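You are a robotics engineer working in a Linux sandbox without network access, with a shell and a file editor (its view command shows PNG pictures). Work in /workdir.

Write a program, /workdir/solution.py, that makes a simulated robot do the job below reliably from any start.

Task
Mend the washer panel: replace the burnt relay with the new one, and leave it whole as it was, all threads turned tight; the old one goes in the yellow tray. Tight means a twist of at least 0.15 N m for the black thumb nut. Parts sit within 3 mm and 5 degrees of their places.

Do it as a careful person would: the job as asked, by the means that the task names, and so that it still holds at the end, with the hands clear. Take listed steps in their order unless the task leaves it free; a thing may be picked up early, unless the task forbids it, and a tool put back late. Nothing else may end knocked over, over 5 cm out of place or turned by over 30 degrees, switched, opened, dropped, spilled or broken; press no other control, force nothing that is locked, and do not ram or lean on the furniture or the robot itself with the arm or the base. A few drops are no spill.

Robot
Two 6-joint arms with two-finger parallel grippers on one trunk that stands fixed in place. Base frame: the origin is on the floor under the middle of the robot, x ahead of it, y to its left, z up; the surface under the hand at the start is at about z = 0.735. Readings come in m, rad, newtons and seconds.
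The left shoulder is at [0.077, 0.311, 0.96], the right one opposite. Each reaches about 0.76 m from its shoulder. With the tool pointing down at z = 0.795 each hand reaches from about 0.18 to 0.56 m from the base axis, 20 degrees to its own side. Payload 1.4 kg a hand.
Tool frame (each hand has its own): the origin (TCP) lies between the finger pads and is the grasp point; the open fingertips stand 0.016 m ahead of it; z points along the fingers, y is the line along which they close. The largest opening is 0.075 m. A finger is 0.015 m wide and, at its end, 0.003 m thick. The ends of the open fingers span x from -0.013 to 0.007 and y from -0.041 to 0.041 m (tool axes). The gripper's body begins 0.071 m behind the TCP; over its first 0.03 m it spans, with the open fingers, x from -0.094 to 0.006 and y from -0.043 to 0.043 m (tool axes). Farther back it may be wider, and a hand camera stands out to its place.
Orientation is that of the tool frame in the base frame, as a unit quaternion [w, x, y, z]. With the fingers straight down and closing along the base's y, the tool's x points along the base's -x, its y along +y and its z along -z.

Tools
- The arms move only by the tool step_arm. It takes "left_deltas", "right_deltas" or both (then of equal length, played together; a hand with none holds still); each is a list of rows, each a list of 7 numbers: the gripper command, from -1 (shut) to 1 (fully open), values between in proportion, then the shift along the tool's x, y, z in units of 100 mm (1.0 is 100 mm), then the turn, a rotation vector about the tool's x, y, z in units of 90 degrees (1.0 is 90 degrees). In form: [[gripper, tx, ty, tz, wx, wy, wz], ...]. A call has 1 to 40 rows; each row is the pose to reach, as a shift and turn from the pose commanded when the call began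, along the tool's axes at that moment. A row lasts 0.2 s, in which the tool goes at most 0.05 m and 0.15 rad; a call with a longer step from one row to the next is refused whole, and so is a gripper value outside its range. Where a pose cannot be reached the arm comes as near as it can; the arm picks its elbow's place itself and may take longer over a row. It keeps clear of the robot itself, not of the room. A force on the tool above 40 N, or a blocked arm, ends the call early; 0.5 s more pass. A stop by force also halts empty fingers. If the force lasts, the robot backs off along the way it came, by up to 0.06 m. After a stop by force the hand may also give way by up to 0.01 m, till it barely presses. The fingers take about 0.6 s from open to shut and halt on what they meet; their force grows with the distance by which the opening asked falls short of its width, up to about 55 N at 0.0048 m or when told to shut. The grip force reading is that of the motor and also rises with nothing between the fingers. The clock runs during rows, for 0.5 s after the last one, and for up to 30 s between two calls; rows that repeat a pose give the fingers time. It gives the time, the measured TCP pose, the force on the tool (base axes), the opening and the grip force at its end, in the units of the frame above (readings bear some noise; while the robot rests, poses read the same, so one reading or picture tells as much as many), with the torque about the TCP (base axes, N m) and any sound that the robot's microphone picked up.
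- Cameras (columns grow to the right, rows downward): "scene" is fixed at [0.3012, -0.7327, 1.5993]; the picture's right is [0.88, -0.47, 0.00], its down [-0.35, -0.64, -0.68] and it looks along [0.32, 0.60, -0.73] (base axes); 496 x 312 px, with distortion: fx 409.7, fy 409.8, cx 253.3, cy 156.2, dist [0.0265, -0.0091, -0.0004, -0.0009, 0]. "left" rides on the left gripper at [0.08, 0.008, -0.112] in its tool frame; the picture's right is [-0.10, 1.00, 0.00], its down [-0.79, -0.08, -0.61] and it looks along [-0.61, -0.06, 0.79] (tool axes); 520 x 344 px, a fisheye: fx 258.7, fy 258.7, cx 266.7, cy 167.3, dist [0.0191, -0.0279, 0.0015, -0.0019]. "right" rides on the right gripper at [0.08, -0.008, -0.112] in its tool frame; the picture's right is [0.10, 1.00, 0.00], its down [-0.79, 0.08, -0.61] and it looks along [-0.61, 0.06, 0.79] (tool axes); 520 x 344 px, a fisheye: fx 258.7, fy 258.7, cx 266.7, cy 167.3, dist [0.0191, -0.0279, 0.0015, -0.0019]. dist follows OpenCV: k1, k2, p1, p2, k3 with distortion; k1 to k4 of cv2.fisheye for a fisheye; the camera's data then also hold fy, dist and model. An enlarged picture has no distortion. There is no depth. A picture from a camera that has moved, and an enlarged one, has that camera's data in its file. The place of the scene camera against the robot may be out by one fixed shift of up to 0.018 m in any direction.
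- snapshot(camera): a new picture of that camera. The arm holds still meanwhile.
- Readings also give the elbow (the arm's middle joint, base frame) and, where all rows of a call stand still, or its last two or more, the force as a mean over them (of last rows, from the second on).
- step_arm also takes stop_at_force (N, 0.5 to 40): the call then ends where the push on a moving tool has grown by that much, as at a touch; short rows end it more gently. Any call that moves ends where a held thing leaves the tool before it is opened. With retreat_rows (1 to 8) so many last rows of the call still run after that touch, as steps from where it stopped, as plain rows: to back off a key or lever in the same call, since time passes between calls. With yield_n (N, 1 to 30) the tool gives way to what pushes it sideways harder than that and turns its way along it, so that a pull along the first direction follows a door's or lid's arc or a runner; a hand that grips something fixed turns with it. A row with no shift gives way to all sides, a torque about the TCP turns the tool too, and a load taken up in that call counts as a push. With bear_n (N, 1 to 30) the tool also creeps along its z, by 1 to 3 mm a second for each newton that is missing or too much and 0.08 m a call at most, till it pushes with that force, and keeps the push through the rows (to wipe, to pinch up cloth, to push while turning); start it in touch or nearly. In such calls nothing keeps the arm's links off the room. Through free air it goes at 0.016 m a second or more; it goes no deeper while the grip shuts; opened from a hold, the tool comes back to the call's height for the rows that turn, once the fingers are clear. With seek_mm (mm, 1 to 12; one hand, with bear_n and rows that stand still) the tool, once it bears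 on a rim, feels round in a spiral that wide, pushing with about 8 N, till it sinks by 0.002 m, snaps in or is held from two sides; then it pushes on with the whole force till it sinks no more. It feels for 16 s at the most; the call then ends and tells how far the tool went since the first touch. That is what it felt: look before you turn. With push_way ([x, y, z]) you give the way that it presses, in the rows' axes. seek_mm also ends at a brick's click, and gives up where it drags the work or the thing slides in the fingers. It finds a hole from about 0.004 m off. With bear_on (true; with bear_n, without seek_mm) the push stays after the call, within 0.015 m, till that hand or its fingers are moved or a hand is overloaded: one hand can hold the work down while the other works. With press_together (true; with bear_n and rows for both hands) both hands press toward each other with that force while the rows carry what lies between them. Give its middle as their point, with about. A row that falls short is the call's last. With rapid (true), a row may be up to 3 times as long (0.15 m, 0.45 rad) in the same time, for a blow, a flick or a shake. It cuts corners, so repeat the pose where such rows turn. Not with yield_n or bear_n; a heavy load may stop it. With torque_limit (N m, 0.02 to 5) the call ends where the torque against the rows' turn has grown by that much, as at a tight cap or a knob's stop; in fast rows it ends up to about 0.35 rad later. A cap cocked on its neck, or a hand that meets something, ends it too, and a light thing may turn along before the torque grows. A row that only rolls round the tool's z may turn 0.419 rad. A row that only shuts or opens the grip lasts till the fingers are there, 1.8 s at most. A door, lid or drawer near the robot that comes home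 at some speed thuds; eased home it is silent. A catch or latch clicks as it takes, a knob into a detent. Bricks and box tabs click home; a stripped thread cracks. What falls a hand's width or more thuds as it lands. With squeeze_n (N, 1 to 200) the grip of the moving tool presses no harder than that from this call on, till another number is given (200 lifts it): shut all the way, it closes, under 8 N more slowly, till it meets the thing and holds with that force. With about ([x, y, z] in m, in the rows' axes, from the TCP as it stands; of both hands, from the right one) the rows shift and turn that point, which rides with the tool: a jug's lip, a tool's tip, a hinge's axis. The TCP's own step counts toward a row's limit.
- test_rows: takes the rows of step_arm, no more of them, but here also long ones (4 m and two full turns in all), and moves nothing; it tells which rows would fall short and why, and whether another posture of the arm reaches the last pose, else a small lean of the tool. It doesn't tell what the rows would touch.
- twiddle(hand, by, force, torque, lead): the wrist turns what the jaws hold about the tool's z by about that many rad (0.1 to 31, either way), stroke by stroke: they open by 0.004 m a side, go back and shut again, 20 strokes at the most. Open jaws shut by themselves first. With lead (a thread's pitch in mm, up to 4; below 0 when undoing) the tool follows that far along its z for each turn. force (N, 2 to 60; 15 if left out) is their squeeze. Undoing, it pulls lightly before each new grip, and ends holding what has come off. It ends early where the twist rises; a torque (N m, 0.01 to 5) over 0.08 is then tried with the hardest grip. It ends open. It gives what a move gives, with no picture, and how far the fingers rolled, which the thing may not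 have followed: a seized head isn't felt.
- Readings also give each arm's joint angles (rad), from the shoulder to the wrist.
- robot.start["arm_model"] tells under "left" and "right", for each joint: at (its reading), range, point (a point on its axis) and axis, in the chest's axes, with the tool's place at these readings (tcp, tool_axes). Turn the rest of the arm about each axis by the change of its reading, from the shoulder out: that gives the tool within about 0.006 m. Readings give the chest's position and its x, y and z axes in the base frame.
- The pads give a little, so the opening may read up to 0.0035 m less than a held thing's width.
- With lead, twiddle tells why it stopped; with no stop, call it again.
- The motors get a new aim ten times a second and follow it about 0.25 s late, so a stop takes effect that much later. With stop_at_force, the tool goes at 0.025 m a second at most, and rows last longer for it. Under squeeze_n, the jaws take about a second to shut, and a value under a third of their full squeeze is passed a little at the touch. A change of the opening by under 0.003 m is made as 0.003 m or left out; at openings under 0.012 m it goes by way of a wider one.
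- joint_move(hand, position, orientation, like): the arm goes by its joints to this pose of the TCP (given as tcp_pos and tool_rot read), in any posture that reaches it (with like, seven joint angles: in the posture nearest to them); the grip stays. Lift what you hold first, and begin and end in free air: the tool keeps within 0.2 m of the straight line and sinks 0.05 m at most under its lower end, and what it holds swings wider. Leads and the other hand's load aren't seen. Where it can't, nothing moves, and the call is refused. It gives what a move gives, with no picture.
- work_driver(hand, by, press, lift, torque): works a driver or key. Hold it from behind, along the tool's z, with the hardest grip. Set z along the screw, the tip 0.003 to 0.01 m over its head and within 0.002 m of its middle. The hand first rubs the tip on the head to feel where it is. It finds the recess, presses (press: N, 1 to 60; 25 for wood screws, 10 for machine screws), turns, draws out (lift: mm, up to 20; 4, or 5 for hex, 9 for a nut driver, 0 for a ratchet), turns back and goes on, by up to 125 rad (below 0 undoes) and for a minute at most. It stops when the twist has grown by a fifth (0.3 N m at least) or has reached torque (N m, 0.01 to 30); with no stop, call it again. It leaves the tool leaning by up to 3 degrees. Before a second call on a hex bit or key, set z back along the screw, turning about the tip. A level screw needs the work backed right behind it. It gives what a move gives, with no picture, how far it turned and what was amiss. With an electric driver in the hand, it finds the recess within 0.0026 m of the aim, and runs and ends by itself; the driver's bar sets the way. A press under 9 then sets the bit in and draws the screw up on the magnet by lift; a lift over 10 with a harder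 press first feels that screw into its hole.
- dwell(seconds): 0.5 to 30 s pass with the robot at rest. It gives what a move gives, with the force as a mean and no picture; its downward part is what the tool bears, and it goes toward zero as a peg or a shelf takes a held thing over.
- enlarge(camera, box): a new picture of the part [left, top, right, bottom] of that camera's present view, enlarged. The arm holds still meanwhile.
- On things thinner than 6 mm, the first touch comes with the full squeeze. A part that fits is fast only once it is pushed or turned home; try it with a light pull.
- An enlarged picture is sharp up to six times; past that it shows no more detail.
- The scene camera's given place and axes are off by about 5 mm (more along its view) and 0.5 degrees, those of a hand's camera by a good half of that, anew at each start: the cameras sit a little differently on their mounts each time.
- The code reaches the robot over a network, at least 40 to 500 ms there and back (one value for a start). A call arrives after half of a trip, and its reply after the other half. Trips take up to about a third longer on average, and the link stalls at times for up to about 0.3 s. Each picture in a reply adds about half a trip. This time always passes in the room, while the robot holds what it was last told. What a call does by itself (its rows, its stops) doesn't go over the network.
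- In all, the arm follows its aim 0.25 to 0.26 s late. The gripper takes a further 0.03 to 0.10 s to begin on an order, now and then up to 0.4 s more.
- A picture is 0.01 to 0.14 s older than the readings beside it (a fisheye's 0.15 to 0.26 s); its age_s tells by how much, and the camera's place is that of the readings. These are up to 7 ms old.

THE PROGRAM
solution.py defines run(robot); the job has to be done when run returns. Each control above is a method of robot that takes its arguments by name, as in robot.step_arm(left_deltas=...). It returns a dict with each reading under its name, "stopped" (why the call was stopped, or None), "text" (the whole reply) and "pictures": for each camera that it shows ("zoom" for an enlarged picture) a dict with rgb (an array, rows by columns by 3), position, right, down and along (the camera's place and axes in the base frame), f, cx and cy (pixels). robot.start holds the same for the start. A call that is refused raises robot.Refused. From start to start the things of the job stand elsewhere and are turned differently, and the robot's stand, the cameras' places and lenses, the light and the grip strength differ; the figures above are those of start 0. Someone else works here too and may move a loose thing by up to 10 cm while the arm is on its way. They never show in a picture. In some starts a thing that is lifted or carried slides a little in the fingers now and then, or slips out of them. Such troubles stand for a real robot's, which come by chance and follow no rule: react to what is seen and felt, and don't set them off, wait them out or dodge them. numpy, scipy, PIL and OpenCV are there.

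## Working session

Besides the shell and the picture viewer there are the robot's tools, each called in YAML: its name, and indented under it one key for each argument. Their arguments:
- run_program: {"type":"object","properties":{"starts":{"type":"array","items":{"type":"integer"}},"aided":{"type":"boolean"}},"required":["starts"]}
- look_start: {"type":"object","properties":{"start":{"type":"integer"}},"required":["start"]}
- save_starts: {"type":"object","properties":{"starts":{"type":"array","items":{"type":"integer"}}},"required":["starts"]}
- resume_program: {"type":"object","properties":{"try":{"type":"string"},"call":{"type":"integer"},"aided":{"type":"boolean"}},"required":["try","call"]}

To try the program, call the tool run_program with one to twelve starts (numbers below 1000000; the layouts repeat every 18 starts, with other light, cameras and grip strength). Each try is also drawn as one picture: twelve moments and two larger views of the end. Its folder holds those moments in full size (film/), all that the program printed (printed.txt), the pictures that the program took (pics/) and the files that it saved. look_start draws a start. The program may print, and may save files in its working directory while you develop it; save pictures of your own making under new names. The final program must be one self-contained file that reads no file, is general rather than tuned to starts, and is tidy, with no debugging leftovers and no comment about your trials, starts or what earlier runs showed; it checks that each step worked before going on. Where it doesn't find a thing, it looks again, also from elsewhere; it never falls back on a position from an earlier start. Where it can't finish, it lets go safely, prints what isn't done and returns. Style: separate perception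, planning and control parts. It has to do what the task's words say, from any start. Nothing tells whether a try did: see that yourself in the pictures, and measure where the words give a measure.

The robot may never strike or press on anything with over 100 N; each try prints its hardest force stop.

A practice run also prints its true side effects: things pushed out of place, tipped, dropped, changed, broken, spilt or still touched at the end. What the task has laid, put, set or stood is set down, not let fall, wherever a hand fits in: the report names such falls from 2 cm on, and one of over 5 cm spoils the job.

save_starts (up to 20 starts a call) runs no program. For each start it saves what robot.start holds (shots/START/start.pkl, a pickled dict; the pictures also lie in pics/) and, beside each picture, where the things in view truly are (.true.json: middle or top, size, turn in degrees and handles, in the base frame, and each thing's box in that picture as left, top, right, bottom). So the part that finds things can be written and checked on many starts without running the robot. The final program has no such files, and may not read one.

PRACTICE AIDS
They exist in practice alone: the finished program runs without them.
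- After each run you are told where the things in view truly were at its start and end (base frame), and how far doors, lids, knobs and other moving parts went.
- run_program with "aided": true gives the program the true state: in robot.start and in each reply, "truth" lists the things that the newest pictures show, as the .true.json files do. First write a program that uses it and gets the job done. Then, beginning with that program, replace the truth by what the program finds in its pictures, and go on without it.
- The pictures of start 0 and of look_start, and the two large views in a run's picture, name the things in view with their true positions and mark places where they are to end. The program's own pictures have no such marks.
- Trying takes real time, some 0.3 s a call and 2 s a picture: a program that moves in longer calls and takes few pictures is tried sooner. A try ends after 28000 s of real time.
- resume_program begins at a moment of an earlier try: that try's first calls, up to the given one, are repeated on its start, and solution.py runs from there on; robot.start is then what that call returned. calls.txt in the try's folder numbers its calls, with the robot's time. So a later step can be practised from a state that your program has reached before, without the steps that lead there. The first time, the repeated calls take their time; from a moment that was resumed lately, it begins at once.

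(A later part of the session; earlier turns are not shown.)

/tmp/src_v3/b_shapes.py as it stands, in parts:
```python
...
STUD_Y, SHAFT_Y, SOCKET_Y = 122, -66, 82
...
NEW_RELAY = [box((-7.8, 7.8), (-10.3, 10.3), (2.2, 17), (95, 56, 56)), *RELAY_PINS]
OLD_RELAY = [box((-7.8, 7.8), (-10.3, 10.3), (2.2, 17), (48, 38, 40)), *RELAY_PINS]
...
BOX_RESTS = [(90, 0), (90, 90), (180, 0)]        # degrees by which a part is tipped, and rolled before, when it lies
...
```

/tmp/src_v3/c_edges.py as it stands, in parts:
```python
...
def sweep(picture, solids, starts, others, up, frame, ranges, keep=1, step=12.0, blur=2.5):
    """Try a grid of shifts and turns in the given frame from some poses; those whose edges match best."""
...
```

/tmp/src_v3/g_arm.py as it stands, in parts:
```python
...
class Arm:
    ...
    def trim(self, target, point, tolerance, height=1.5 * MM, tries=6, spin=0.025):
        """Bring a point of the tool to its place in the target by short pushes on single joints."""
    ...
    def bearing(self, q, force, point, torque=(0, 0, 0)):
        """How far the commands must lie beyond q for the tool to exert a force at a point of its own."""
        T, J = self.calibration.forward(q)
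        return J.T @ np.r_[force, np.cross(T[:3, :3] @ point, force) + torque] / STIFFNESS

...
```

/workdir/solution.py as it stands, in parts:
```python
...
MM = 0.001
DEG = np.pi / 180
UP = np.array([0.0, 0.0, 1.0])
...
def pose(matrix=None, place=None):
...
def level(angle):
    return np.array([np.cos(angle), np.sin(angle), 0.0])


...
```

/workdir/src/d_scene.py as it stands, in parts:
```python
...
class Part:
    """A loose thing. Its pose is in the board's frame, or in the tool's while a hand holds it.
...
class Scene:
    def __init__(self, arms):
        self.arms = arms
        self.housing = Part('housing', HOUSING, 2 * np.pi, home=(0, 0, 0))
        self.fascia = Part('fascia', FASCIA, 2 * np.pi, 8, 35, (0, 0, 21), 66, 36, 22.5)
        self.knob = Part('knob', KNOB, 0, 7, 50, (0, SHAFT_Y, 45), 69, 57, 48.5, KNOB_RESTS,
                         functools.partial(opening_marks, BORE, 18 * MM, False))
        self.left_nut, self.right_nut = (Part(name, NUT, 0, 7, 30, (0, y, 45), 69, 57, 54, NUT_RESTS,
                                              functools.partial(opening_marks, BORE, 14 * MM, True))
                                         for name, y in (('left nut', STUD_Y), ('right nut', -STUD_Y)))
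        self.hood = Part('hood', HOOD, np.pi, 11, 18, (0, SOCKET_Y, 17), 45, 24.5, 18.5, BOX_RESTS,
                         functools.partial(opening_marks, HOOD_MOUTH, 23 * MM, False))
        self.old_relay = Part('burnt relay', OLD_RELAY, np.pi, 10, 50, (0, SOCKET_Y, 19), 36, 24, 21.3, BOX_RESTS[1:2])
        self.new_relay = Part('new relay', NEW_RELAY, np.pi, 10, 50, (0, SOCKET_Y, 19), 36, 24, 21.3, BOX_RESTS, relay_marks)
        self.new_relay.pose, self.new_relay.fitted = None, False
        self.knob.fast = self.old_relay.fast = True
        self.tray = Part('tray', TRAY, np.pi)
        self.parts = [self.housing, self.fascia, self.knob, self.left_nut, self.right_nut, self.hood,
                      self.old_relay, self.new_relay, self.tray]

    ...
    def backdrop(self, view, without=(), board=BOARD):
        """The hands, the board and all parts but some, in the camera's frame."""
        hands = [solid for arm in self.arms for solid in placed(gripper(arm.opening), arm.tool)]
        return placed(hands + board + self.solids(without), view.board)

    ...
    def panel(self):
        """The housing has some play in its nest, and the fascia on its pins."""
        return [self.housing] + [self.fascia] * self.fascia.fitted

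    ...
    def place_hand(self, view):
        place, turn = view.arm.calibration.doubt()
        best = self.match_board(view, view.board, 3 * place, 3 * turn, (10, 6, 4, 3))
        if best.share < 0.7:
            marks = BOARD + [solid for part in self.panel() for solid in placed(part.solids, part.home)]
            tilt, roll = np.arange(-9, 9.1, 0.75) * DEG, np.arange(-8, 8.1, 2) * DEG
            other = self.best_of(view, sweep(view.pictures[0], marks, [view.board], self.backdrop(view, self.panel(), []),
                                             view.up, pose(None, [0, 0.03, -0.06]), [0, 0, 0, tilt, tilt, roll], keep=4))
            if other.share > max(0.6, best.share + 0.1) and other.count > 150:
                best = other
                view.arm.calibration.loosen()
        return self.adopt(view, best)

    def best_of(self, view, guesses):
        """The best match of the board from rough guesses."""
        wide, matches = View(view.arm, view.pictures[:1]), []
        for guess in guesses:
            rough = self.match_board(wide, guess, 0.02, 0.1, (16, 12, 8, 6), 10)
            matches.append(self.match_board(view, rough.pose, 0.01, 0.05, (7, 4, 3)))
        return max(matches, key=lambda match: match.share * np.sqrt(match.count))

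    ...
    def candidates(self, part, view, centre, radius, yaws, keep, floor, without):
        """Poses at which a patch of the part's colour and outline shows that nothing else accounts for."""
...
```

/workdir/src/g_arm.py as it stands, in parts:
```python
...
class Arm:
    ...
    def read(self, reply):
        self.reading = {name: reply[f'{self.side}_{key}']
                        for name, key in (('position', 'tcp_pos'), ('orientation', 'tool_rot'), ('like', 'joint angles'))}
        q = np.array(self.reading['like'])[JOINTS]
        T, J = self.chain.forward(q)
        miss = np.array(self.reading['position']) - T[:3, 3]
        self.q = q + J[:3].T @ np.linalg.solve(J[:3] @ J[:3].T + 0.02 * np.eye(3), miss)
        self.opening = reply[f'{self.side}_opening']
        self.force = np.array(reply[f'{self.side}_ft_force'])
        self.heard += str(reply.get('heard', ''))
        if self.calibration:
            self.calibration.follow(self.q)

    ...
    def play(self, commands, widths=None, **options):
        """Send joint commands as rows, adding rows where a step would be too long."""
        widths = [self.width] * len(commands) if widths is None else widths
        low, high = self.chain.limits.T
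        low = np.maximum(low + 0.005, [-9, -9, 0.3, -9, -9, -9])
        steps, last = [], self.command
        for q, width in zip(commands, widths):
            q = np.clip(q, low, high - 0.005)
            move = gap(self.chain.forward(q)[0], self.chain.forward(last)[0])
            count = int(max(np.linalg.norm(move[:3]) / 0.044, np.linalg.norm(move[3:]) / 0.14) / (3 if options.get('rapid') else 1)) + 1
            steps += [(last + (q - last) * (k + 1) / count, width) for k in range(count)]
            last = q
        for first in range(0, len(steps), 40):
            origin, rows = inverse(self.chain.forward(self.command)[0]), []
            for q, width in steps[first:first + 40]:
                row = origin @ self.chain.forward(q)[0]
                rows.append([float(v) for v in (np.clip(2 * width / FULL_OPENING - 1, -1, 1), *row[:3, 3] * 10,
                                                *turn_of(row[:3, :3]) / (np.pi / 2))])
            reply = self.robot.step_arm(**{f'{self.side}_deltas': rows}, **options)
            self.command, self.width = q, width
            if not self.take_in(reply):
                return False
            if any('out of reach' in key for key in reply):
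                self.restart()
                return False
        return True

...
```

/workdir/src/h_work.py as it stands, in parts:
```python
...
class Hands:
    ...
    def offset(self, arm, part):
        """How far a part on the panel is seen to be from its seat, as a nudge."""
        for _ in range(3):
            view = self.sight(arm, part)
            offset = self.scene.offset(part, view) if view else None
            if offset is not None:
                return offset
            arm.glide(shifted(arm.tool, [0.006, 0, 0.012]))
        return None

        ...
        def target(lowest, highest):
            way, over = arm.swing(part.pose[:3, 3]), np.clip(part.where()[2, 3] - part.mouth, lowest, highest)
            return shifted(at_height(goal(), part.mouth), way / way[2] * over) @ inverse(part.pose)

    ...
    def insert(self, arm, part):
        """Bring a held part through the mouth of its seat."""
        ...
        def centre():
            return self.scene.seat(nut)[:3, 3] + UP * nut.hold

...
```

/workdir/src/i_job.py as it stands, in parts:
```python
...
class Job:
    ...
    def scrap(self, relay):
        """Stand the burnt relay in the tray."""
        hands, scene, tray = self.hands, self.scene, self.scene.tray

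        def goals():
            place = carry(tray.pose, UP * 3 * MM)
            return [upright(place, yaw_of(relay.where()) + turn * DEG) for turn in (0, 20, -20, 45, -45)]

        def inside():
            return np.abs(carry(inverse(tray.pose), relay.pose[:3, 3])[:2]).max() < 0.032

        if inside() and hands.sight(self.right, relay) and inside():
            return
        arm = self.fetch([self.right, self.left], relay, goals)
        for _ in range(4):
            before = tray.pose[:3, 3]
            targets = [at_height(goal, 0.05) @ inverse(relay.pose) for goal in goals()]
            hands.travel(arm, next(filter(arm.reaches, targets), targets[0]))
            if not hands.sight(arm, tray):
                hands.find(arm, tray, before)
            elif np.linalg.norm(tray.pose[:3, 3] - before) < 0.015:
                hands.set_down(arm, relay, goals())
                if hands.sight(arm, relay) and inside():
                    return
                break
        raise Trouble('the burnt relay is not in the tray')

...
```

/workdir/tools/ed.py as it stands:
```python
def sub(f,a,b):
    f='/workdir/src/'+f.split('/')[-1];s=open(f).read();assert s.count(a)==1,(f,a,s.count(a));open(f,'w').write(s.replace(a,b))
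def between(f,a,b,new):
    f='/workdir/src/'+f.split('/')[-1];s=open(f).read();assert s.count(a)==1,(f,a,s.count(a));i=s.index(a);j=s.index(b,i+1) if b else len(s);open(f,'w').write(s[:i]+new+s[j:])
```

```bash
cd /workdir; awk 'length>120{print FILENAME":"FNR":"$0}' src/*.py
```

```text
src/b_shapes.py:135:JUTTING_BALLS = np.array([(80, 0, -115, 24), (-88, 36, -78, 12), (-88, -36, -78, 12)]) * MM      # lowest in a steep lean
src/c_edges.py:274:        scores = cv2.matchTemplate(*[cv2.GaussianBlur(image, (0, 0), 1.5) for image in (ink, sheet)], cv2.TM_CCOEFF_NORMED)
src/d_scene.py:19:    def __init__(self, name, shape, period, hold=0, squeeze=0, home=None, clear=0, mouth=0, depth=0, rests=(), marks=None):
src/d_scene.py:73:        self.new_relay = Part('new relay', NEW_RELAY, np.pi, 10, 50, (0, SOCKET_Y, 19), 36, 24, 21.3, BOX_RESTS, relay_marks)
src/d_scene.py:134:            other = self.best_of(view, sweep(view.pictures[0], marks, [view.board], self.backdrop(view, self.panel(), []),
src/d_scene.py:135:                                             view.up, pose(None, [0, 0.03, -0.06]), [0, 0, 0, tilt, tilt, roll], keep=4))
src/d_scene.py:169:        spots = self.candidates(self.fascia, view, np.zeros(3), 0.3, np.arange(-12, 12.1, 3) * DEG, 3, 0.021, self.parts)
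src/d_scene.py:173:            match = self.best_of(view, [view.board @ pose(None, [0, y * MM, 0]) for y in (0, -10, 10, -20, 20, -35, 35)])
src/d_scene.py:226:        grid = np.stack(np.meshgrid(centre[0] + marks, centre[1] + marks, [floor + part.size[2]], indexing='ij'), -1)[:, :, 0]
src/e_model.py:99:        arm = [points[4] - 0.02 * motor, points[4] + 0.025 * motor, points[3] - 0.02 * axes[3], points[3] + 0.02 * axes[3],
src/f_plan.py:113:        bend = min(arm.bend(upright(centre + rise * UP, angle) @ T) for angle in (-swing, 0, swing) for rise in (0, 0.03))
src/g_arm.py:30:                        for name, key in (('position', 'tcp_pos'), ('orientation', 'tool_rot'), ('like', 'joint angles'))}
src/g_arm.py:113:            count = int(max(np.linalg.norm(move[:3]) / 0.044, np.linalg.norm(move[3:]) / 0.14) / (3 if options.get('rapid') else 1)) + 1
src/h_work.py:356:            if arm.trim(target(2.5 * MM, 5 * MM), part.pose[:3, 3], 0.5 * MM, tries=4, spin=min(0.025, MM / part.size[1])):
src/h_work.py:373:                commands = [middle + arm.bearing(path[-1], (0.6 + 0.45 * stalls) * size * level(k * 0.9) - 1.5 * UP, point)
src/i_job.py:6:PARKING = {'right nut': (-0.125, -0.245), 'knob': (-0.125, -0.185), 'fascia': (-0.14, 0), 'burnt relay': (-0.062, -0.01),
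```

```bash
cd /workdir; cat > /tmp/e2.py <<'E'
import sys;sys.path.insert(0,'/workdir/tools')
from ed import *
sub('b_shapes.py',"* MM      # lowest in a steep lean","* MM      # low in a steep lean")
sub('c_edges.py',"""        scores = cv2.matchTemplate(*[cv2.GaussianBlur(image, (0, 0), 1.5) for image in (ink, sheet)], cv2.TM_CCOEFF_NORMED)
        _, score, _, (column, row) = cv2.minMaxLoc(scores)
""","""        blurred = [cv2.GaussianBlur(image, (0, 0), 1.5) for image in (ink, sheet)]
        _, score, _, (column, row) = cv2.minMaxLoc(cv2.matchTemplate(*blurred, cv2.TM_CCOEFF_NORMED))
""")
sub('d_scene.py',"home=None, clear=0, mouth=0, depth=0, rests=(), marks=None):","home=None, clear=0, mouth=0, depth=0,\n                 rests=(), marks=None):")
between('d_scene.py',"        self.old_relay = Part(","        self.new_relay.pose, self.new_relay.fitted","""        relay = np.pi, 10, 50, (0, SOCKET_Y, 19), 36, 24, 21.3
        self.old_relay = Part('burnt relay', OLD_RELAY, *relay, BOX_RESTS[1:2])
        self.new_relay = Part('new relay', NEW_RELAY, *relay, BOX_RESTS, relay_marks)
""")
between('d_scene.py',"            other = self.best_of(view, sweep(","            if other.share > max(0.6","""            guesses = sweep(view.pictures[0], marks, [view.board], self.backdrop(view, self.panel(), []), view.up,
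                            pose(None, [0, 0.03, -0.06]), [0, 0, 0, tilt, tilt, roll], keep=4)
            other = self.best_of(view, guesses)
""")
sub('d_scene.py',"""        spots = self.candidates(self.fascia, view, np.zeros(3), 0.3, np.arange(-12, 12.1, 3) * DEG, 3, 0.021, self.parts)
        for spot in spots:
""","""        yaws, shifts = np.arange(-12, 12.1, 3) * DEG, np.array([0, -10, 10, -20, 20, -35, 35]) * MM
        for spot in self.candidates(self.fascia, view, np.zeros(3), 0.3, yaws, 3, 0.021, self.parts):
""")
sub('d_scene.py',"pose(None, [0, y * MM, 0]) for y in (0, -10, 10, -20, 20, -35, 35)])","pose(None, [0, y, 0]) for y in shifts])")
sub('d_scene.py',"""        grid = np.stack(np.meshgrid(centre[0] + marks, centre[1] + marks, [floor + part.size[2]], indexing='ij'), -1)[:, :, 0]
""","""        xs, ys = np.meshgrid(centre[0] + marks, centre[1] + marks, indexing='ij')
        grid = np.stack([xs, ys, np.full_like(xs, floor + part.size[2])], -1)
""")
sub('e_model.py',"""        arm = [points[4] - 0.02 * motor, points[4] + 0.025 * motor, points[3] - 0.02 * axes[3], points[3] + 0.02 * axes[3],
""","""        arm = [points[4] - 0.02 * motor, points[4] + 0.025 * motor,
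               points[3] - 0.02 * axes[3], points[3] + 0.02 * axes[3],
""")
sub('f_plan.py',"angle) @ T) for angle in (-swing, 0, swing) for rise in (0, 0.03))","angle) @ T)\n                   for angle in (-swing, 0, swing) for rise in (0, 0.03))")
sub('g_arm.py',"""        self.reading = {name: reply[f'{self.side}_{key}']
                        for name, key in (('position', 'tcp_pos'), ('orientation', 'tool_rot'), ('like', 'joint angles'))}
""","""        keys = {'position': 'tcp_pos', 'orientation': 'tool_rot', 'like': 'joint angles'}
        self.reading = {name: reply[f'{self.side}_{key}'] for name, key in keys.items()}
""")
sub('g_arm.py',"        steps, last = [], self.command\n","        steps, last, stride = [], self.command, 3 if options.get('rapid') else 1\n")
sub('g_arm.py',"/ (3 if options.get('rapid') else 1)) + 1","/ stride) + 1")
sub('h_work.py',"""        for _ in range(3):
            if arm.trim(target(2.5 * MM, 5 * MM), part.pose[:3, 3], 0.5 * MM, tries=4, spin=min(0.025, MM / part.size[1])):
""","""        spin = min(0.025, MM / part.size[1])
        for _ in range(3):
            if arm.trim(target(2.5 * MM, 5 * MM), part.pose[:3, 3], 0.5 * MM, tries=4, spin=spin):
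""")
sub('h_work.py',"""                commands = [middle + arm.bearing(path[-1], (0.6 + 0.45 * stalls) * size * level(k * 0.9) - 1.5 * UP, point)
                            for k, size in enumerate([0.5, 1, 1, 1, 1, 1, 1, 1, 0.5, 0])]
""","""                sizes = (0.6 + 0.45 * stalls) * np.array([0.5, 1, 1, 1, 1, 1, 1, 1, 0.5, 0])
                commands = [middle + arm.bearing(path[-1], size * level(k * 0.9) - 1.5 * UP, point)
                            for k, size in enumerate(sizes)]
""")
between('i_job.py',"PARKING = {","HOLDS = ","""PARKING = {'right nut': (-0.125, -0.245), 'knob': (-0.125, -0.185), 'fascia': (-0.14, 0),
           'burnt relay': (-0.062, -0.01), 'left nut': (-0.125, 0.182), 'hood': (-0.125, 0.24),
           'new relay': (-0.125, 0.24)}
""")
sub('i_job.py',"hands, scene, tray = self.hands, self.scene, self.scene.tray","hands, tray = self.hands, self.scene.tray")
E
python3 /tmp/e2.py && bash tools/build.sh && awk 'length>120{print FILENAME": "FNR": "length}' solution.py; cat /tmp/reg.py | head -30; timeout 400 python3 /tmp/reg.py 044_start220 2>&1 | tail -15; cp solution.py /tmp/solution_v4.py; rm -rf /tmp/src_v4; cp -r src /tmp/src_v4
```

```text
  2191  13723 109998 solution.py
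"""replay every spot of some runs with the present source"""
import sys;sys.path.insert(0,'/workdir/dev')
from core import *
import re
LOG=[];_rr=Scene.read_rest
def rr(s,p,v,T):
    r=_rr(s,p,v,T);LOG.append(r[0]);return r
Scene.read_rest=rr
def fake(v,e,used):
    def picture(aim,half):
        pics=[q for q in e['after'] if np.linalg.norm(q.pixels(aim)-260)<110]
        if pics: used.append('c');return min(pics,key=lambda q:np.linalg.norm(q.pixels(aim)-260))
        used.append('w');w=v.pictures[0];uv=w.pixels(aim);k=165/half
        q=copy.copy(w);q.f=w.f*k;q.centre=(w.centre-uv)*k+260
        q.rgb=cv2.warpAffine(w.rgb,np.array([[k,0,260-uv[0]*k],[0,k,260-uv[1]*k]]),(520,520),flags=cv2.INTER_CUBIC,borderMode=cv2.BORDER_REPLICATE);q.size=np.array([520,520]);return q
    v.arm.picture=picture;v.arm.camera_data=dict(f=258.7)
for run in sys.argv[1:]:
    want=[]
    for l in open(f'/workdir/runs/{run}/dev.txt'):
        m=re.match(r'  \[(\d+)\] look',l)
        if m: n=int(m[1])
        m=re.match(r'     spot ([a-z ]+) (True|False) (\(array\(\[(.*?)\]\), (-?\d+))?',l)
        if m: want.append((n,m[1],np.array(eval(m[4]))*MM if m[2]=='True' else None,m[5],'LYING' in l))
    V=views(run);out=[]
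    for n,name,P,yaw,lying in want:
        sc,v,e=V[n];part=[p for p in sc.parts if p.name==name][0];used=[];fake(v,e,used);LOG.clear();centre=e['scene']['aim']
        so=sys.stdout;sys.stdout=open('/dev/null','w');ok=sc.spot(part,v,centre,0.13 if abs(centre[2]-.01)<1e-6 else 0.03);sys.stdout=so
        tag=''
        if ok!=(P is not None): tag=f' <<<NOW {ok} n={n}'
        elif ok and (np.linalg.norm(part.pose[:3,3]-P)>1.5*MM or lying==part.standing or (part.period and abs(wrap(yaw_of(part.pose)-int(yaw)*DEG,np.pi))>2.5*DEG)): tag=f' <<<DIFF n={n} {mm(part.pose[:3,3]-P)} {yaw_of(part.pose)/DEG:.0f} vs {yaw} {part.standing}'
044_start220 tray:0.98 relay:1.15 old:1.00 tray:0.96 old:0.91 relay:1.38 hood:1.03 fascia:1.05 nut:1.13 nut:1.13 knob:1.01
```

run_program:
  starts: [234,238,240,241,242,244,245,246,247,248,250,251]

```text
start 234: the program ran to its end; ended at 1771 s after 722 calls; force stops 0; side effects: none; picture: runs/045_start234/film.png
truly, at the start (base frame, m): white fascia middle [0.53, -0.015, 0.768], turned -90.0 degrees; new relay middle [0.541, 0.235, 0.758], turned 57.0 degrees; black thumb nut middle [0.53, 0.107, 0.787], turned -90.0 degrees; black thumb nut middle [0.53, -0.137, 0.787], turned -90.0 degrees; programme knob middle [0.53, -0.081, 0.789], turned -90.0 degrees; scrap top [0.569, -0.229, 0.748], turned 34.0 degrees; control panel housing middle [0.53, -0.015, 0.768], turned -90.0 degrees; panel kit board middle [0.53, -0.015, 0.743], turned -90.0 degrees; yellow towel middle [0.559, -0.487, 0.759], its own corners [[0.577, -0.403, 0.738], [0.633, -0.493, 0.74], [0.591, -0.637, 0.748], [0.582, -0.422, 0.775]], 24% lying open; blue t-shirt middle [0.576, 0.467, 0.781], its own corners (two of the hem, then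 the upper outer ends) [[0.619, 0.565, 0.737], [0.6, 0.533, 0.736], [0.536, 0.564, 0.766], [0.55, 0.563, 0.739]], the middle of its top edge [0.555, 0.408, 0.814], 12% lying open
truly, at the end (base frame, m): white fascia middle [0.532, -0.016, 0.768], turned -90.0 degrees; new relay middle [0.532, 0.067, 0.763], turned -90.0 degrees; black thumb nut middle [0.532, 0.107, 0.787], turned -91.0 degrees; black thumb nut middle [0.531, -0.137, 0.787], turned -103.0 degrees; programme knob middle [0.531, -0.081, 0.789], turned -90.0 degrees; burnt relay middle [0.573, -0.228, 0.756], turned -90.0 degrees; scrap top [0.57, -0.229, 0.748], turned 34.0 degrees; blue t-shirt middle [0.576, 0.467, 0.781], its own corners (two of the hem, then the upper outer ends) [[0.619, 0.565, 0.737], [0.6, 0.533, 0.736], [0.536, 0.564, 0.766], [0.55, 0.563, 0.739]], the middle of its top edge [0.555, 0.408, 0.814], 12% lying open; yellow tray middle [0.57, -0.229, 0.755], turned 34.0 degrees; yellow towel middle [0.559, -0.487, 0.759], its own corners [[0.577, -0.403, 0.738], [0.633, -0.493, 0.74], [0.591, -0.637, 0.748], [0.582, -0.422, 0.775]], 24% lying open; control panel housing middle [0.531, -0.015, 0.768], turned -90.0 degrees; panel kit board middle [0.531, -0.015, 0.743], turned -90.0 degrees
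Trouble: the hood does not go into its seat
The panel is mended.

start 238: the program ran to its end; ended at 2074 s after 997 calls; force stops 0; side effects: cp nut0 on the floor; picture: runs/045_start238/film.png
truly, at the start (base frame, m): white fascia middle [0.48, 0.085, 0.768], turned -90.0 degrees; new relay middle [0.404, 0.365, 0.752], turned -145.0 degrees; black thumb nut middle [0.48, 0.207, 0.787], turned -90.0 degrees; black thumb nut middle [0.48, -0.037, 0.787], turned -90.0 degrees; programme knob middle [0.48, 0.019, 0.789], turned -90.0 degrees; scrap top [0.48, -0.17, 0.748], turned -90.0 degrees; control panel housing middle [0.48, 0.085, 0.768], turned -90.0 degrees; panel kit board middle [0.48, 0.085, 0.743], turned -90.0 degrees; yellow tray middle [0.48, -0.17, 0.755], turned -90.0 degrees; blue t-shirt middle [0.526, 0.567, 0.781], its own corners (two of the hem, then the upper outer ends) [[0.569, 0.665, 0.737], [0.55, 0.633, 0.736], [0.486, 0.664, 0.766], [0.5, 0.663, 0.739]], the middle of its top edge [0.505, 0.508, 0.814], 12% lying open
truly, at the end (base frame, m): white fascia middle [0.481, 0.086, 0.768], turned -90.0 degrees; new relay middle [0.482, 0.168, 0.763], turned -90.0 degrees; black thumb nut middle [-1.972, -1.227, 0.007], turned -99.0 degrees; black thumb nut middle [0.35, -0.16, 0.742], turned -93.0 degrees; programme knob middle [0.353, -0.1, 0.744], turned -90.0 degrees; burnt relay middle [0.481, -0.168, 0.756], turned -91.0 degrees; scrap top [0.481, -0.17, 0.748], turned -90.0 degrees; yellow towel middle [0.509, -0.387, 0.759], its own corners [[0.527, -0.303, 0.738], [0.583, -0.393, 0.74], [0.541, -0.537, 0.748], [0.532, -0.322, 0.775]], 24% lying open; yellow tray middle [0.481, -0.17, 0.755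], turned -90.0 degrees; blue t-shirt middle [0.526, 0.567, 0.781], its own corners (two of the hem, then the upper outer ends) [[0.569, 0.665, 0.737], [0.55, 0.633, 0.736], [0.486, 0.664, 0.766], [0.5, 0.663, 0.739]], the middle of its top edge [0.505, 0.508, 0.814], 12% lying open; control panel housing middle [0.482, 0.086, 0.768], turned -90.0 degrees; panel kit board middle [0.481, 0.085, 0.743], turned -90.0 degrees; insulating tape middle [0.6, -0.64, 0.969], turned 0.0 degrees
Trouble: the left nut was not found
Trouble: the left nut was not found
Trouble: the left nut was not found
Trouble: the left nut was not found
Trouble: the left nut was not found
Not done: do the left nut up; do the right nut up; push the knob on; draw the hands back.

start 240: the program ran to its end; ended at 1401 s after 581 calls; force stops 0; side effects: none; picture: runs/045_start240/film.png
truly, at the start (base frame, m): white fascia middle [0.48, -0.065, 0.768], turned -90.0 degrees; new relay middle [0.495, 0.252, 0.752], turned 178.0 degrees; black thumb nut middle [0.48, 0.057, 0.787], turned -90.0 degrees; black thumb nut middle [0.48, -0.187, 0.787], turned -90.0 degrees; programme knob middle [0.48, -0.131, 0.789], turned -90.0 degrees; scrap top [0.48, -0.32, 0.748], turned -90.0 degrees; yellow tray middle [0.48, -0.32, 0.755], turned -90.0 degrees; control panel housing middle [0.48, -0.065, 0.768], turned -90.0 degrees; panel kit board middle [0.48, -0.065, 0.743], turned -90.0 degrees; yellow towel middle [0.509, -0.537, 0.759], its own corners [[0.527, -0.453, 0.738], [0.583, -0.543, 0.74], [0.541, -0.687, 0.748], [0.532, -0.472, 0.775]], 24% lying open; control panel leaflet middle [0.764, -0.313, 0.868], turned -96.0 degrees
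truly, at the end (base frame, m): white fascia middle [0.482, -0.066, 0.768], turned -90.0 degrees; black thumb nut middle [0.482, 0.057, 0.787], turned -101.0 degrees; black thumb nut middle [0.481, -0.187, 0.787], turned -110.0 degrees; programme knob middle [0.481, -0.131, 0.789], turned -90.0 degrees; burnt relay middle [0.483, -0.318, 0.756], turned -90.0 degrees; scrap top [0.482, -0.32, 0.748], turned -90.0 degrees; yellow tray middle [0.482, -0.32, 0.755], turned -90.0 degrees; blue t-shirt middle [0.526, 0.417, 0.781], its own corners (two of the hem, then the upper outer ends) [[0.569, 0.515, 0.737], [0.55, 0.483, 0.736], [0.486, 0.514, 0.766], [0.5, 0.513, 0.739]], the middle of its top edge [0.505, 0.358, 0.814], 12% lying open; yellow towel middle [0.509, -0.537, 0.759], its own corners [[0.527, -0.453, 0.738], [0.583, -0.543, 0.74], [0.541, -0.687, 0.748], [0.532, -0.472, 0.775]], 24% lying open; control panel housing middle [0.482, -0.065, 0.768], turned -90.0 degrees; panel kit board middle [0.482, -0.065, 0.743], turned -90.0 degrees
The panel is mended.

start 241: the program ran to its end; ended at 1296 s after 585 calls; force stops 0; side effects: none; picture: runs/045_start241/film.png
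truly, at the start (base frame, m): white fascia middle [0.48, -0.065, 0.768], turned -90.0 degrees; new relay middle [0.512, 0.205, 0.752], turned 0.0 degrees; black thumb nut middle [0.48, 0.057, 0.787], turned -90.0 degrees; black thumb nut middle [0.48, -0.187, 0.787], turned -90.0 degrees; programme knob middle [0.48, -0.131, 0.789], turned -90.0 degrees; scrap top [0.48, -0.32, 0.748], turned -90.0 degrees; blue t-shirt middle [0.526, 0.417, 0.781], its own corners (two of the hem, then the upper outer ends) [[0.569, 0.515, 0.737], [0.55, 0.483, 0.736], [0.486, 0.514, 0.766], [0.5, 0.513, 0.739]], the middle of its top edge [0.505, 0.358, 0.814], 12% lying open; yellow towel middle [0.509, -0.537, 0.759], its own corners [[0.527, -0.453, 0.738], [0.583, -0.543, 0.74], [0.541, -0.687, 0.748], [0.532, -0.472, 0.775]], 24% lying open; yellow tray middle [0.48, -0.32, 0.755], turned -90.0 degrees
truly, at the end (base frame, m): white fascia middle [0.482, -0.065, 0.768], turned -90.0 degrees; black thumb nut middle [0.482, 0.057, 0.787], turned -104.0 degrees; black thumb nut middle [0.481, -0.187, 0.787], turned -105.0 degrees; programme knob middle [0.481, -0.131, 0.789], turned -90.0 degrees; burnt relay middle [0.484, -0.319, 0.756], turned -90.0 degrees; scrap top [0.481, -0.32, 0.748], turned -90.0 degrees; yellow tray middle [0.481, -0.32, 0.755], turned -90.0 degrees; blue t-shirt middle [0.526, 0.417, 0.781], its own corners (two of the hem, then the upper outer ends) [[0.569, 0.515, 0.737], [0.55, 0.483, 0.736], [0.486, 0.514, 0.766], [0.5, 0.513, 0.739]], the middle of its top edge [0.505, 0.358, 0.814], 12% lying open; yellow towel middle [0.509, -0.537, 0.759], its own corners [[0.527, -0.453, 0.738], [0.583, -0.543, 0.74], [0.541, -0.687, 0.748], [0.532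, -0.472, 0.775]], 24% lying open; control panel housing middle [0.481, -0.065, 0.768], turned -90.0 degrees; panel kit board middle [0.481, -0.065, 0.743], turned -90.0 degrees; control panel leaflet middle [0.764, -0.296, 0.868], turned -80.0 degrees
The panel is mended.

start 242: the program ran to its end; ended at 1245 s after 519 calls; force stops 0; side effects: none; picture: runs/045_start242/film.png
truly, at the start (base frame, m): white fascia middle [0.48, 0.035, 0.768], turned -90.0 degrees; new relay middle [0.475, 0.36, 0.752], turned -125.0 degrees; black thumb nut middle [0.48, 0.157, 0.787], turned -90.0 degrees; black thumb nut middle [0.48, -0.087, 0.787], turned -90.0 degrees; programme knob middle [0.48, -0.031, 0.789], turned -90.0 degrees; scrap top [0.501, -0.181, 0.748], turned 95.0 degrees; blue t-shirt middle [0.526, 0.517, 0.781], its own corners (two of the hem, then the upper outer ends) [[0.569, 0.615, 0.737], [0.55, 0.583, 0.736], [0.486, 0.614, 0.766], [0.5, 0.613, 0.739]], the middle of its top edge [0.505, 0.458, 0.814], 12% lying open; yellow towel middle [0.509, -0.437, 0.759], its own corners [[0.527, -0.353, 0.738], [0.583, -0.443, 0.74], [0.541, -0.587, 0.748], [0.532, -0.372, 0.775]], 24% lying open; insulating tape middle [0.6, -0.69, 0.969], turned 0.0 degrees; yellow tray middle [0.501, -0.181, 0.755], turned 95.0 degrees
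truly, at the end (base frame, m): white fascia middle [0.482, 0.034, 0.768], turned -90.0 degrees; black thumb nut middle [0.482, 0.157, 0.787], turned -107.0 degrees; black thumb nut middle [0.481, -0.087, 0.787], turned -98.0 degrees; programme knob middle [0.481, -0.031, 0.789], turned -95.0 degrees; burnt relay middle [0.503, -0.18, 0.756], turned -90.0 degrees; scrap top [0.502, -0.181, 0.748], turned 95.0 degrees; yellow towel middle [0.509, -0.437, 0.759], its own corners [[0.527, -0.353, 0.738], [0.583, -0.443, 0.74], [0.541, -0.587, 0.748], [0.532, -0.372, 0.775]], 24% lying open; yellow tray middle [0.502, -0.181, 0.755], turned 95.0 degrees; blue t-shirt middle [0.526, 0.517, 0.781], its own corners (two of the hem, then the upper outer ends) [[0.569, 0.615, 0.737], [0.55, 0.583, 0.736], [0.486, 0.614, 0.766], [0.5, 0.613, 0.739]], the middle of its top edge [0.505, 0.458, 0.814], 12% lying open; panel kit board middle [0.481, 0.035, 0.743], turned -90.0 degrees; control panel housing middle [0.481, 0.035, 0.768], turned -90.0 degrees
The panel is mended.

start 244: the program ran to its end; ended at 1405 s after 616 calls; force stops 0; side effects: none; picture: runs/045_start244/film.png
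truly, at the start (base frame, m): white fascia middle [0.53, 0.085, 0.768], turned -90.0 degrees; new relay middle [0.48, 0.356, 0.752], turned 45.0 degrees; black thumb nut middle [0.53, 0.207, 0.787], turned -90.0 degrees; black thumb nut middle [0.53, -0.037, 0.787], turned -90.0 degrees; programme knob middle [0.53, 0.019, 0.789], turned -90.0 degrees; scrap top [0.526, -0.127, 0.748], turned -71.0 degrees; yellow tray middle [0.526, -0.127, 0.755], turned -71.0 degrees; control panel housing middle [0.53, 0.085, 0.768], turned -90.0 degrees; panel kit board middle [0.53, 0.085, 0.743], turned -90.0 degrees; yellow towel middle [0.559, -0.387, 0.759], its own corners [[0.577, -0.303, 0.738], [0.633, -0.393, 0.74], [0.591, -0.537, 0.748], [0.582, -0.322, 0.775]], 24% lying open
truly, at the end (base frame, m): white fascia middle [0.531, 0.084, 0.768], turned -90.0 degrees; black thumb nut middle [0.531, 0.206, 0.787], turned -113.0 degrees; black thumb nut middle [0.53, -0.038, 0.787], turned -60.0 degrees; programme knob middle [0.53, 0.018, 0.789], turned -90.0 degrees; burnt relay middle [0.526, -0.122, 0.756], turned -95.0 degrees; scrap top [0.526, -0.128, 0.748], turned -71.0 degrees; yellow towel middle [0.559, -0.387, 0.759], its own corners [[0.577, -0.303, 0.738], [0.633, -0.393, 0.74], [0.591, -0.537, 0.748], [0.582, -0.322, 0.775]], 24% lying open; yellow tray middle [0.526, -0.128, 0.755], turned -71.0 degrees; control panel housing middle [0.531, 0.084, 0.768], turned -90.0 degrees; panel kit board middle [0.531, 0.084, 0.743], turned -90.0 degrees; blue t-shirt middle [0.576, 0.567, 0.781], its own corners (two of the hem, then the upper outer ends) [[0.619, 0.665, 0.737], [0.6, 0.633, 0.736], [0.536, 0.664, 0.766], [0.55, 0.663, 0.739]], the middle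 of its top edge [0.555, 0.508, 0.814], 12% lying open
The panel is mended.

start 245: the program ran to its end; ended at 1393 s after 621 calls; force stops 0; side effects: none; picture: runs/045_start245/film.png
truly, at the start (base frame, m): white fascia middle [0.53, -0.015, 0.768], turned -90.0 degrees; new relay middle [0.432, 0.278, 0.743], turned -107.0 degrees; black thumb nut middle [0.53, 0.107, 0.787], turned -90.0 degrees; black thumb nut middle [0.53, -0.137, 0.787], turned -90.0 degrees; programme knob middle [0.53, -0.081, 0.789], turned -90.0 degrees; scrap top [0.546, -0.233, 0.748], turned -74.0 degrees; control panel housing middle [0.53, -0.015, 0.768], turned -90.0 degrees; panel kit board middle [0.53, -0.015, 0.743], turned -90.0 degrees; yellow towel middle [0.559, -0.487, 0.759], its own corners [[0.577, -0.403, 0.738], [0.633, -0.493, 0.74], [0.591, -0.637, 0.748], [0.582, -0.422, 0.775]], 24% lying open; yellow tray middle [0.546, -0.233, 0.755], turned -74.0 degrees
truly, at the end (base frame, m): white fascia middle [0.532, -0.015, 0.768], turned -90.0 degrees; new relay middle [0.532, 0.067, 0.763], turned -91.0 degrees; black thumb nut middle [0.532, 0.107, 0.787], turned 77.0 degrees; black thumb nut middle [0.531, -0.137, 0.787], turned -107.0 degrees; programme knob middle [0.531, -0.081, 0.789], turned -90.0 degrees; burnt relay middle [0.55, -0.233, 0.756], turned -91.0 degrees; scrap top [0.548, -0.233, 0.748], turned -74.0 degrees; yellow tray middle [0.548, -0.233, 0.755], turned -74.0 degrees; blue t-shirt middle [0.576, 0.467, 0.781], its own corners (two of the hem, then the upper outer ends) [[0.619, 0.565, 0.737], [0.6, 0.533, 0.736], [0.536, 0.564, 0.766], [0.55, 0.563, 0.739]], the middle of its top edge [0.555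, 0.408, 0.814], 12% lying open; yellow towel middle [0.559, -0.487, 0.759], its own corners [[0.577, -0.403, 0.738], [0.633, -0.493, 0.74], [0.591, -0.637, 0.748], [0.582, -0.422, 0.775]], 24% lying open; control panel housing middle [0.532, -0.015, 0.768], turned -90.0 degrees; panel kit board middle [0.532, -0.015, 0.743], turned -90.0 degrees
The panel is mended.

start 246: the program ran to its end; ended at 1263 s after 513 calls; force stops 0; side effects: none; picture: runs/045_start246/film.png
truly, at the start (base frame, m): white fascia middle [0.48, -0.015, 0.768], turned -90.0 degrees; new relay middle [0.385, 0.229, 0.743], turned 75.0 degrees; black thumb nut middle [0.48, 0.107, 0.787], turned -90.0 degrees; black thumb nut middle [0.48, -0.137, 0.787], turned -90.0 degrees; programme knob middle [0.48, -0.081, 0.789], turned -90.0 degrees; scrap top [0.458, -0.234, 0.748], turned 23.0 degrees; yellow tray middle [0.458, -0.234, 0.755], turned 23.0 degrees; control panel housing middle [0.48, -0.015, 0.768], turned -90.0 degrees; panel kit board middle [0.48, -0.015, 0.743], turned -90.0 degrees; yellow towel middle [0.509, -0.487, 0.759], its own corners [[0.527, -0.403, 0.738], [0.583, -0.493, 0.74], [0.541, -0.637, 0.748], [0.532, -0.422, 0.775]], 24% lying open; blue t-shirt middle [0.526, 0.467, 0.781], its own corners (two of the hem, then the upper outer ends) [[0.569, 0.565, 0.737], [0.55, 0.533, 0.736], [0.486, 0.564, 0.766], [0.5, 0.563, 0.739]], the middle of its top edge [0.505, 0.408, 0.814], 12% lying open
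truly, at the end (base frame, m): white fascia middle [0.482, -0.016, 0.768], turned -90.0 degrees; new relay middle [0.481, 0.067, 0.763], turned -91.0 degrees; black thumb nut middle [0.482, 0.107, 0.787], turned -108.0 degrees; black thumb nut middle [0.48, -0.137, 0.787], turned -115.0 degrees; programme knob middle [0.481, -0.081, 0.789], turned -90.0 degrees; burnt relay middle [0.459, -0.236, 0.756], turned -91.0 degrees; scrap top [0.459, -0.234, 0.748], turned 23.0 degrees; yellow tray middle [0.459, -0.234, 0.755], turned 23.0 degrees; blue t-shirt middle [0.526, 0.467, 0.781], its own corners (two of the hem, then the upper outer ends) [[0.569, 0.565, 0.737], [0.55, 0.533, 0.736], [0.486, 0.564, 0.766], [0.5, 0.563, 0.739]], the middle of its top edge [0.505, 0.408, 0.814], 12% lying open; yellow towel middle [0.509, -0.487, 0.759], its own corners [[0.527, -0.403, 0.738], [0.583, -0.493, 0.74], [0.541, -0.637, 0.748], [0.532, -0.422, 0.775]], 24% lying open; control panel housing middle [0.481, -0.015, 0.768], turned -90.0 degrees; panel kit board middle [0.481, -0.015, 0.743], turned -90.0 degrees
The panel is mended.

start 247: the program ran to its end; ended at 1604 s after 656 calls; force stops 0; side effects: none; picture: runs/045_start247/film.png
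truly, at the start (base frame, m): white fascia middle [0.53, -0.015, 0.768], turned -90.0 degrees; new relay middle [0.481, 0.233, 0.752], turned -97.0 degrees; black thumb nut middle [0.53, 0.107, 0.787], turned -90.0 degrees; black thumb nut middle [0.53, -0.137, 0.787], turned -90.0 degrees; programme knob middle [0.53, -0.081, 0.789], turned -90.0 degrees; scrap top [0.528, -0.221, 0.748], turned 10.0 degrees; yellow tray middle [0.528, -0.221, 0.755], turned 10.0 degrees; control panel housing middle [0.53, -0.015, 0.768], turned -90.0 degrees; panel kit board middle [0.53, -0.015, 0.743], turned -90.0 degrees; blue t-shirt middle [0.576, 0.467, 0.781], its own corners (two of the hem, then the upper outer ends) [[0.619, 0.565, 0.737], [0.6, 0.533, 0.736], [0.536, 0.564, 0.766], [0.55, 0.563, 0.739]], the middle of its top edge [0.555, 0.408, 0.814], 12% lying open
truly, at the end (base frame, m): white fascia middle [0.532, -0.016, 0.768], turned -90.0 degrees; black thumb nut middle [0.532, 0.107, 0.787], turned -108.0 degrees; black thumb nut middle [0.531, -0.137, 0.787], turned -111.0 degrees; programme knob middle [0.531, -0.081, 0.789], turned -90.0 degrees; burnt relay middle [0.534, -0.219, 0.756], turned -90.0 degrees; scrap top [0.529, -0.221, 0.748], turned 10.0 degrees; yellow tray middle [0.529, -0.221, 0.755], turned 10.0 degrees; blue t-shirt middle [0.576, 0.467, 0.781], its own corners (two of the hem, then the upper outer ends) [[0.619, 0.565, 0.737], [0.6, 0.533, 0.736], [0.536, 0.564, 0.766], [0.55, 0.563, 0.739]], the middle of its top edge [0.555, 0.408, 0.814], 12% lying open; yellow towel middle [0.559, -0.487, 0.759], its own corners [[0.577, -0.403, 0.738], [0.633, -0.493, 0.74], [0.591, -0.637, 0.748], [0.582, -0.422, 0.775]], 24% lying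 open; control panel housing middle [0.531, -0.015, 0.768], turned -90.0 degrees; panel kit board middle [0.531, -0.015, 0.743], turned -90.0 degrees
The panel is mended.

start 248: the program ran to its end; ended at 1285 s after 500 calls; force stops 0; side effects: none; picture: runs/045_start248/film.png
truly, at the start (base frame, m): white fascia middle [0.48, 0.035, 0.768], turned -90.0 degrees; new relay middle [0.503, 0.323, 0.752], turned -29.0 degrees; black thumb nut middle [0.48, 0.157, 0.787], turned -90.0 degrees; black thumb nut middle [0.48, -0.087, 0.787], turned -90.0 degrees; programme knob middle [0.48, -0.031, 0.789], turned -90.0 degrees; scrap top [0.455, -0.177, 0.748], turned 126.0 degrees; yellow towel middle [0.509, -0.437, 0.759], its own corners [[0.527, -0.353, 0.738], [0.583, -0.443, 0.74], [0.541, -0.587, 0.748], [0.532, -0.372, 0.775]], 24% lying open; control panel housing middle [0.48, 0.035, 0.768], turned -90.0 degrees; panel kit board middle [0.48, 0.035, 0.743], turned -90.0 degrees; yellow tray middle [0.455, -0.177, 0.755], turned 126.0 degrees; insulating tape middle [0.6, -0.69, 0.969], turned 0.0 degrees; blue t-shirt middle [0.526, 0.517, 0.781], its own corners (two of the hem, then the upper outer ends) [[0.569, 0.615, 0.737], [0.55, 0.583, 0.736], [0.486, 0.614, 0.766], [0.5, 0.613, 0.739]], the middle of its top edge [0.505, 0.458, 0.814], 12% lying open
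truly, at the end (base frame, m): white fascia middle [0.482, 0.035, 0.768], turned -90.0 degrees; new relay middle [0.482, 0.118, 0.763], turned -90.0 degrees; black thumb nut middle [0.482, 0.158, 0.787], turned -97.0 degrees; black thumb nut middle [0.481, -0.086, 0.787], turned -114.0 degrees; programme knob middle [0.481, -0.03, 0.789], turned -90.0 degrees; burnt relay middle [0.458, -0.177, 0.756], turned -91.0 degrees; scrap top [0.456, -0.177, 0.748], turned 126.0 degrees; yellow tray middle [0.456, -0.177, 0.755], turned 126.0 degrees; yellow towel middle [0.509, -0.437, 0.759], its own corners [[0.527, -0.353, 0.738], [0.583, -0.443, 0.74], [0.541, -0.587, 0.748], [0.532, -0.372, 0.775]], 24% lying open; blue t-shirt middle [0.526, 0.517, 0.781], its own corners (two of the hem, then the upper outer ends) [[0.569, 0.615, 0.737], [0.55, 0.583, 0.736], [0.486, 0.614, 0.766], [0.5, 0.613, 0.739]], the middle of its top edge [0.505, 0.458, 0.814], 12% lying open; control panel housing middle [0.481, 0.036, 0.768], turned -90.0 degrees; panel kit board middle [0.481, 0.035, 0.743], turned -90.0 degrees
The panel is mended.

start 250: the program ran to its end; ended at 1590 s after 701 calls; force stops 0; side effects: none; picture: runs/045_start250/film.png
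truly, at the start (base frame, m): white fascia middle [0.48, 0.035, 0.768], turned -90.0 degrees; new relay middle [0.467, 0.314, 0.752], turned -174.0 degrees; black thumb nut middle [0.48, 0.157, 0.787], turned -90.0 degrees; black thumb nut middle [0.48, -0.087, 0.787], turned -90.0 degrees; programme knob middle [0.48, -0.031, 0.789], turned -90.0 degrees; scrap top [0.48, -0.22, 0.748], turned -90.0 degrees; control panel housing middle [0.48, 0.035, 0.768], turned -90.0 degrees; yellow towel middle [0.509, -0.437, 0.759], its own corners [[0.527, -0.353, 0.738], [0.583, -0.443, 0.74], [0.541, -0.587, 0.748], [0.532, -0.372, 0.775]], 24% lying open; panel kit board middle [0.48, 0.035, 0.743], turned -90.0 degrees; yellow tray middle [0.48, -0.22, 0.755], turned -90.0 degrees; blue t-shirt middle [0.526, 0.517, 0.781], its own corners (two of the hem, then the upper outer ends) [[0.569, 0.615, 0.737], [0.55, 0.583, 0.736], [0.486, 0.614, 0.766], [0.5, 0.613, 0.739]], the middle of its top edge [0.505, 0.458, 0.814], 12% lying open; insulating tape middle [0.6, -0.69, 0.969], turned 0.0 degrees
truly, at the end (base frame, m): white fascia middle [0.482, 0.036, 0.768], turned -90.0 degrees; new relay middle [0.482, 0.117, 0.763], turned -90.0 degrees; black thumb nut middle [0.482, 0.157, 0.787], turned -99.0 degrees; black thumb nut middle [0.481, -0.087, 0.787], turned -105.0 degrees; programme knob middle [0.481, -0.031, 0.789], turned -90.0 degrees; burnt relay middle [0.484, -0.219, 0.756], turned -90.0 degrees; scrap top [0.482, -0.22, 0.748], turned -90.0 degrees; yellow tray middle [0.482, -0.22, 0.755], turned -90.0 degrees; yellow towel middle [0.509, -0.437, 0.759], its own corners [[0.527, -0.353, 0.738], [0.583, -0.443, 0.74], [0.541, -0.587, 0.748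], [0.532, -0.372, 0.775]], 24% lying open; blue t-shirt middle [0.526, 0.517, 0.781], its own corners (two of the hem, then the upper outer ends) [[0.569, 0.615, 0.737], [0.55, 0.583, 0.736], [0.486, 0.614, 0.766], [0.5, 0.613, 0.739]], the middle of its top edge [0.505, 0.458, 0.814], 12% lying open; control panel housing middle [0.482, 0.035, 0.768], turned -90.0 degrees; panel kit board middle [0.482, 0.035, 0.743], turned -90.0 degrees; control panel leaflet middle [0.732, -0.264, 0.868], turned -94.0 degrees
Trouble: the hood does not go into its seat
The panel is mended.

start 251: the program ran to its end; ended at 770 s after 338 calls; force stops 0; side effects: none; picture: runs/045_start251/film.png
truly, at the start (base frame, m): white fascia middle [0.48, -0.015, 0.768], turned -90.0 degrees; new relay middle [0.367, 0.245, 0.743], turned 18.0 degrees; black thumb nut middle [0.48, 0.107, 0.787], turned -90.0 degrees; black thumb nut middle [0.48, -0.137, 0.787], turned -90.0 degrees; programme knob middle [0.48, -0.081, 0.789], turned -90.0 degrees; scrap top [0.48, -0.27, 0.748], turned -90.0 degrees; yellow tray middle [0.48, -0.27, 0.755], turned -90.0 degrees; control panel housing middle [0.48, -0.015, 0.768], turned -90.0 degrees; panel kit board middle [0.48, -0.015, 0.743], turned -90.0 degrees; blue t-shirt middle [0.526, 0.467, 0.781], its own corners (two of the hem, then the upper outer ends) [[0.569, 0.565, 0.737], [0.55, 0.533, 0.736], [0.486, 0.564, 0.766], [0.5, 0.563, 0.739]], the middle of its top edge [0.505, 0.408, 0.814], 12% lying open; control panel leaflet middle [0.706, -0.248, 0.868], turned -86.0 degrees
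truly, at the end (base frame, m): amber splash hood middle [0.35, 0.284, 0.746], turned -90.0 degrees; white fascia middle [0.341, -0.018, 0.747], turned -90.0 degrees; new relay middle [0.475, 0.165, 0.754], turned 69.0 degrees; black thumb nut middle [0.352, 0.167, 0.742], turned -94.0 degrees; black thumb nut middle [0.351, -0.261, 0.742], turned -99.0 degrees; programme knob middle [0.351, -0.201, 0.744], turned -90.0 degrees; burnt relay middle [0.484, -0.27, 0.756], turned -90.0 degrees; scrap top [0.481, -0.27, 0.748], turned -90.0 degrees; yellow tray middle [0.481, -0.27, 0.755], turned -90.0 degrees; blue t-shirt middle [0.526, 0.467, 0.781], its own corners (two of the hem, then the upper outer ends) [[0.569, 0.565, 0.737], [0.55, 0.533, 0.736], [0.486, 0.564, 0.766], [0.5, 0.563, 0.739]], the middle of its top edge [0.505, 0.408, 0.814], 12% lying open; yellow towel middle [0.509, -0.487, 0.759], its own corners [[0.527, -0.403, 0.738], [0.583, -0.493, 0.74], [0.541, -0.637, 0.748], [0.532, -0.422, 0.775]], 24% lying open; control panel housing middle [0.482, -0.015, 0.768], turned -90.0 degrees; panel kit board middle [0.481, -0.015, 0.743], turned -90.0 degrees; control panel leaflet middle [0.706, -0.248, 0.868], turned -86.0 degrees
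Trouble: the new relay does not snap in
Trouble: the right hand was stopped on its way
Trouble: the right hand was stopped on its way
Trouble: the right hand was stopped on its way
Not done: plug the new relay in; put the hood back; put the fascia back; do the left nut up; do the right nut up; push the knob on; draw the hands back.
```

```bash
cd /workdir; ls runs/045_start238 runs/045_start238/film; ls runs/045_start238/pics | wc -l; head -5 runs/045_start238/calls.txt | cut -c1-200; grep -n -i -E "thud|stopped|heard" runs/045_start238/calls.txt | cut -c1-220 | head -20;  grep -n -i -E "thud|stopped|heard" runs/045_start251/calls.txt | cut -c1-220 | head -30
```

```text
runs/045_start238:
calls.txt
film
film.png
pics
printed.txt
solution.py

runs/045_start238/film:
00_0s.png
01_56s.png
02_107s.png
03_191s.png
04_304s.png
05_479s.png
06_732s.png
07_909s.png
08_1133s.png
09_1396s.png
10_1720s.png
11_2074s.png
974
1 4.5 s step_arm
2 7.9 s step_arm
3 8.1 s enlarge
4 9.4 s dwell
5 9.6 s enlarge
```

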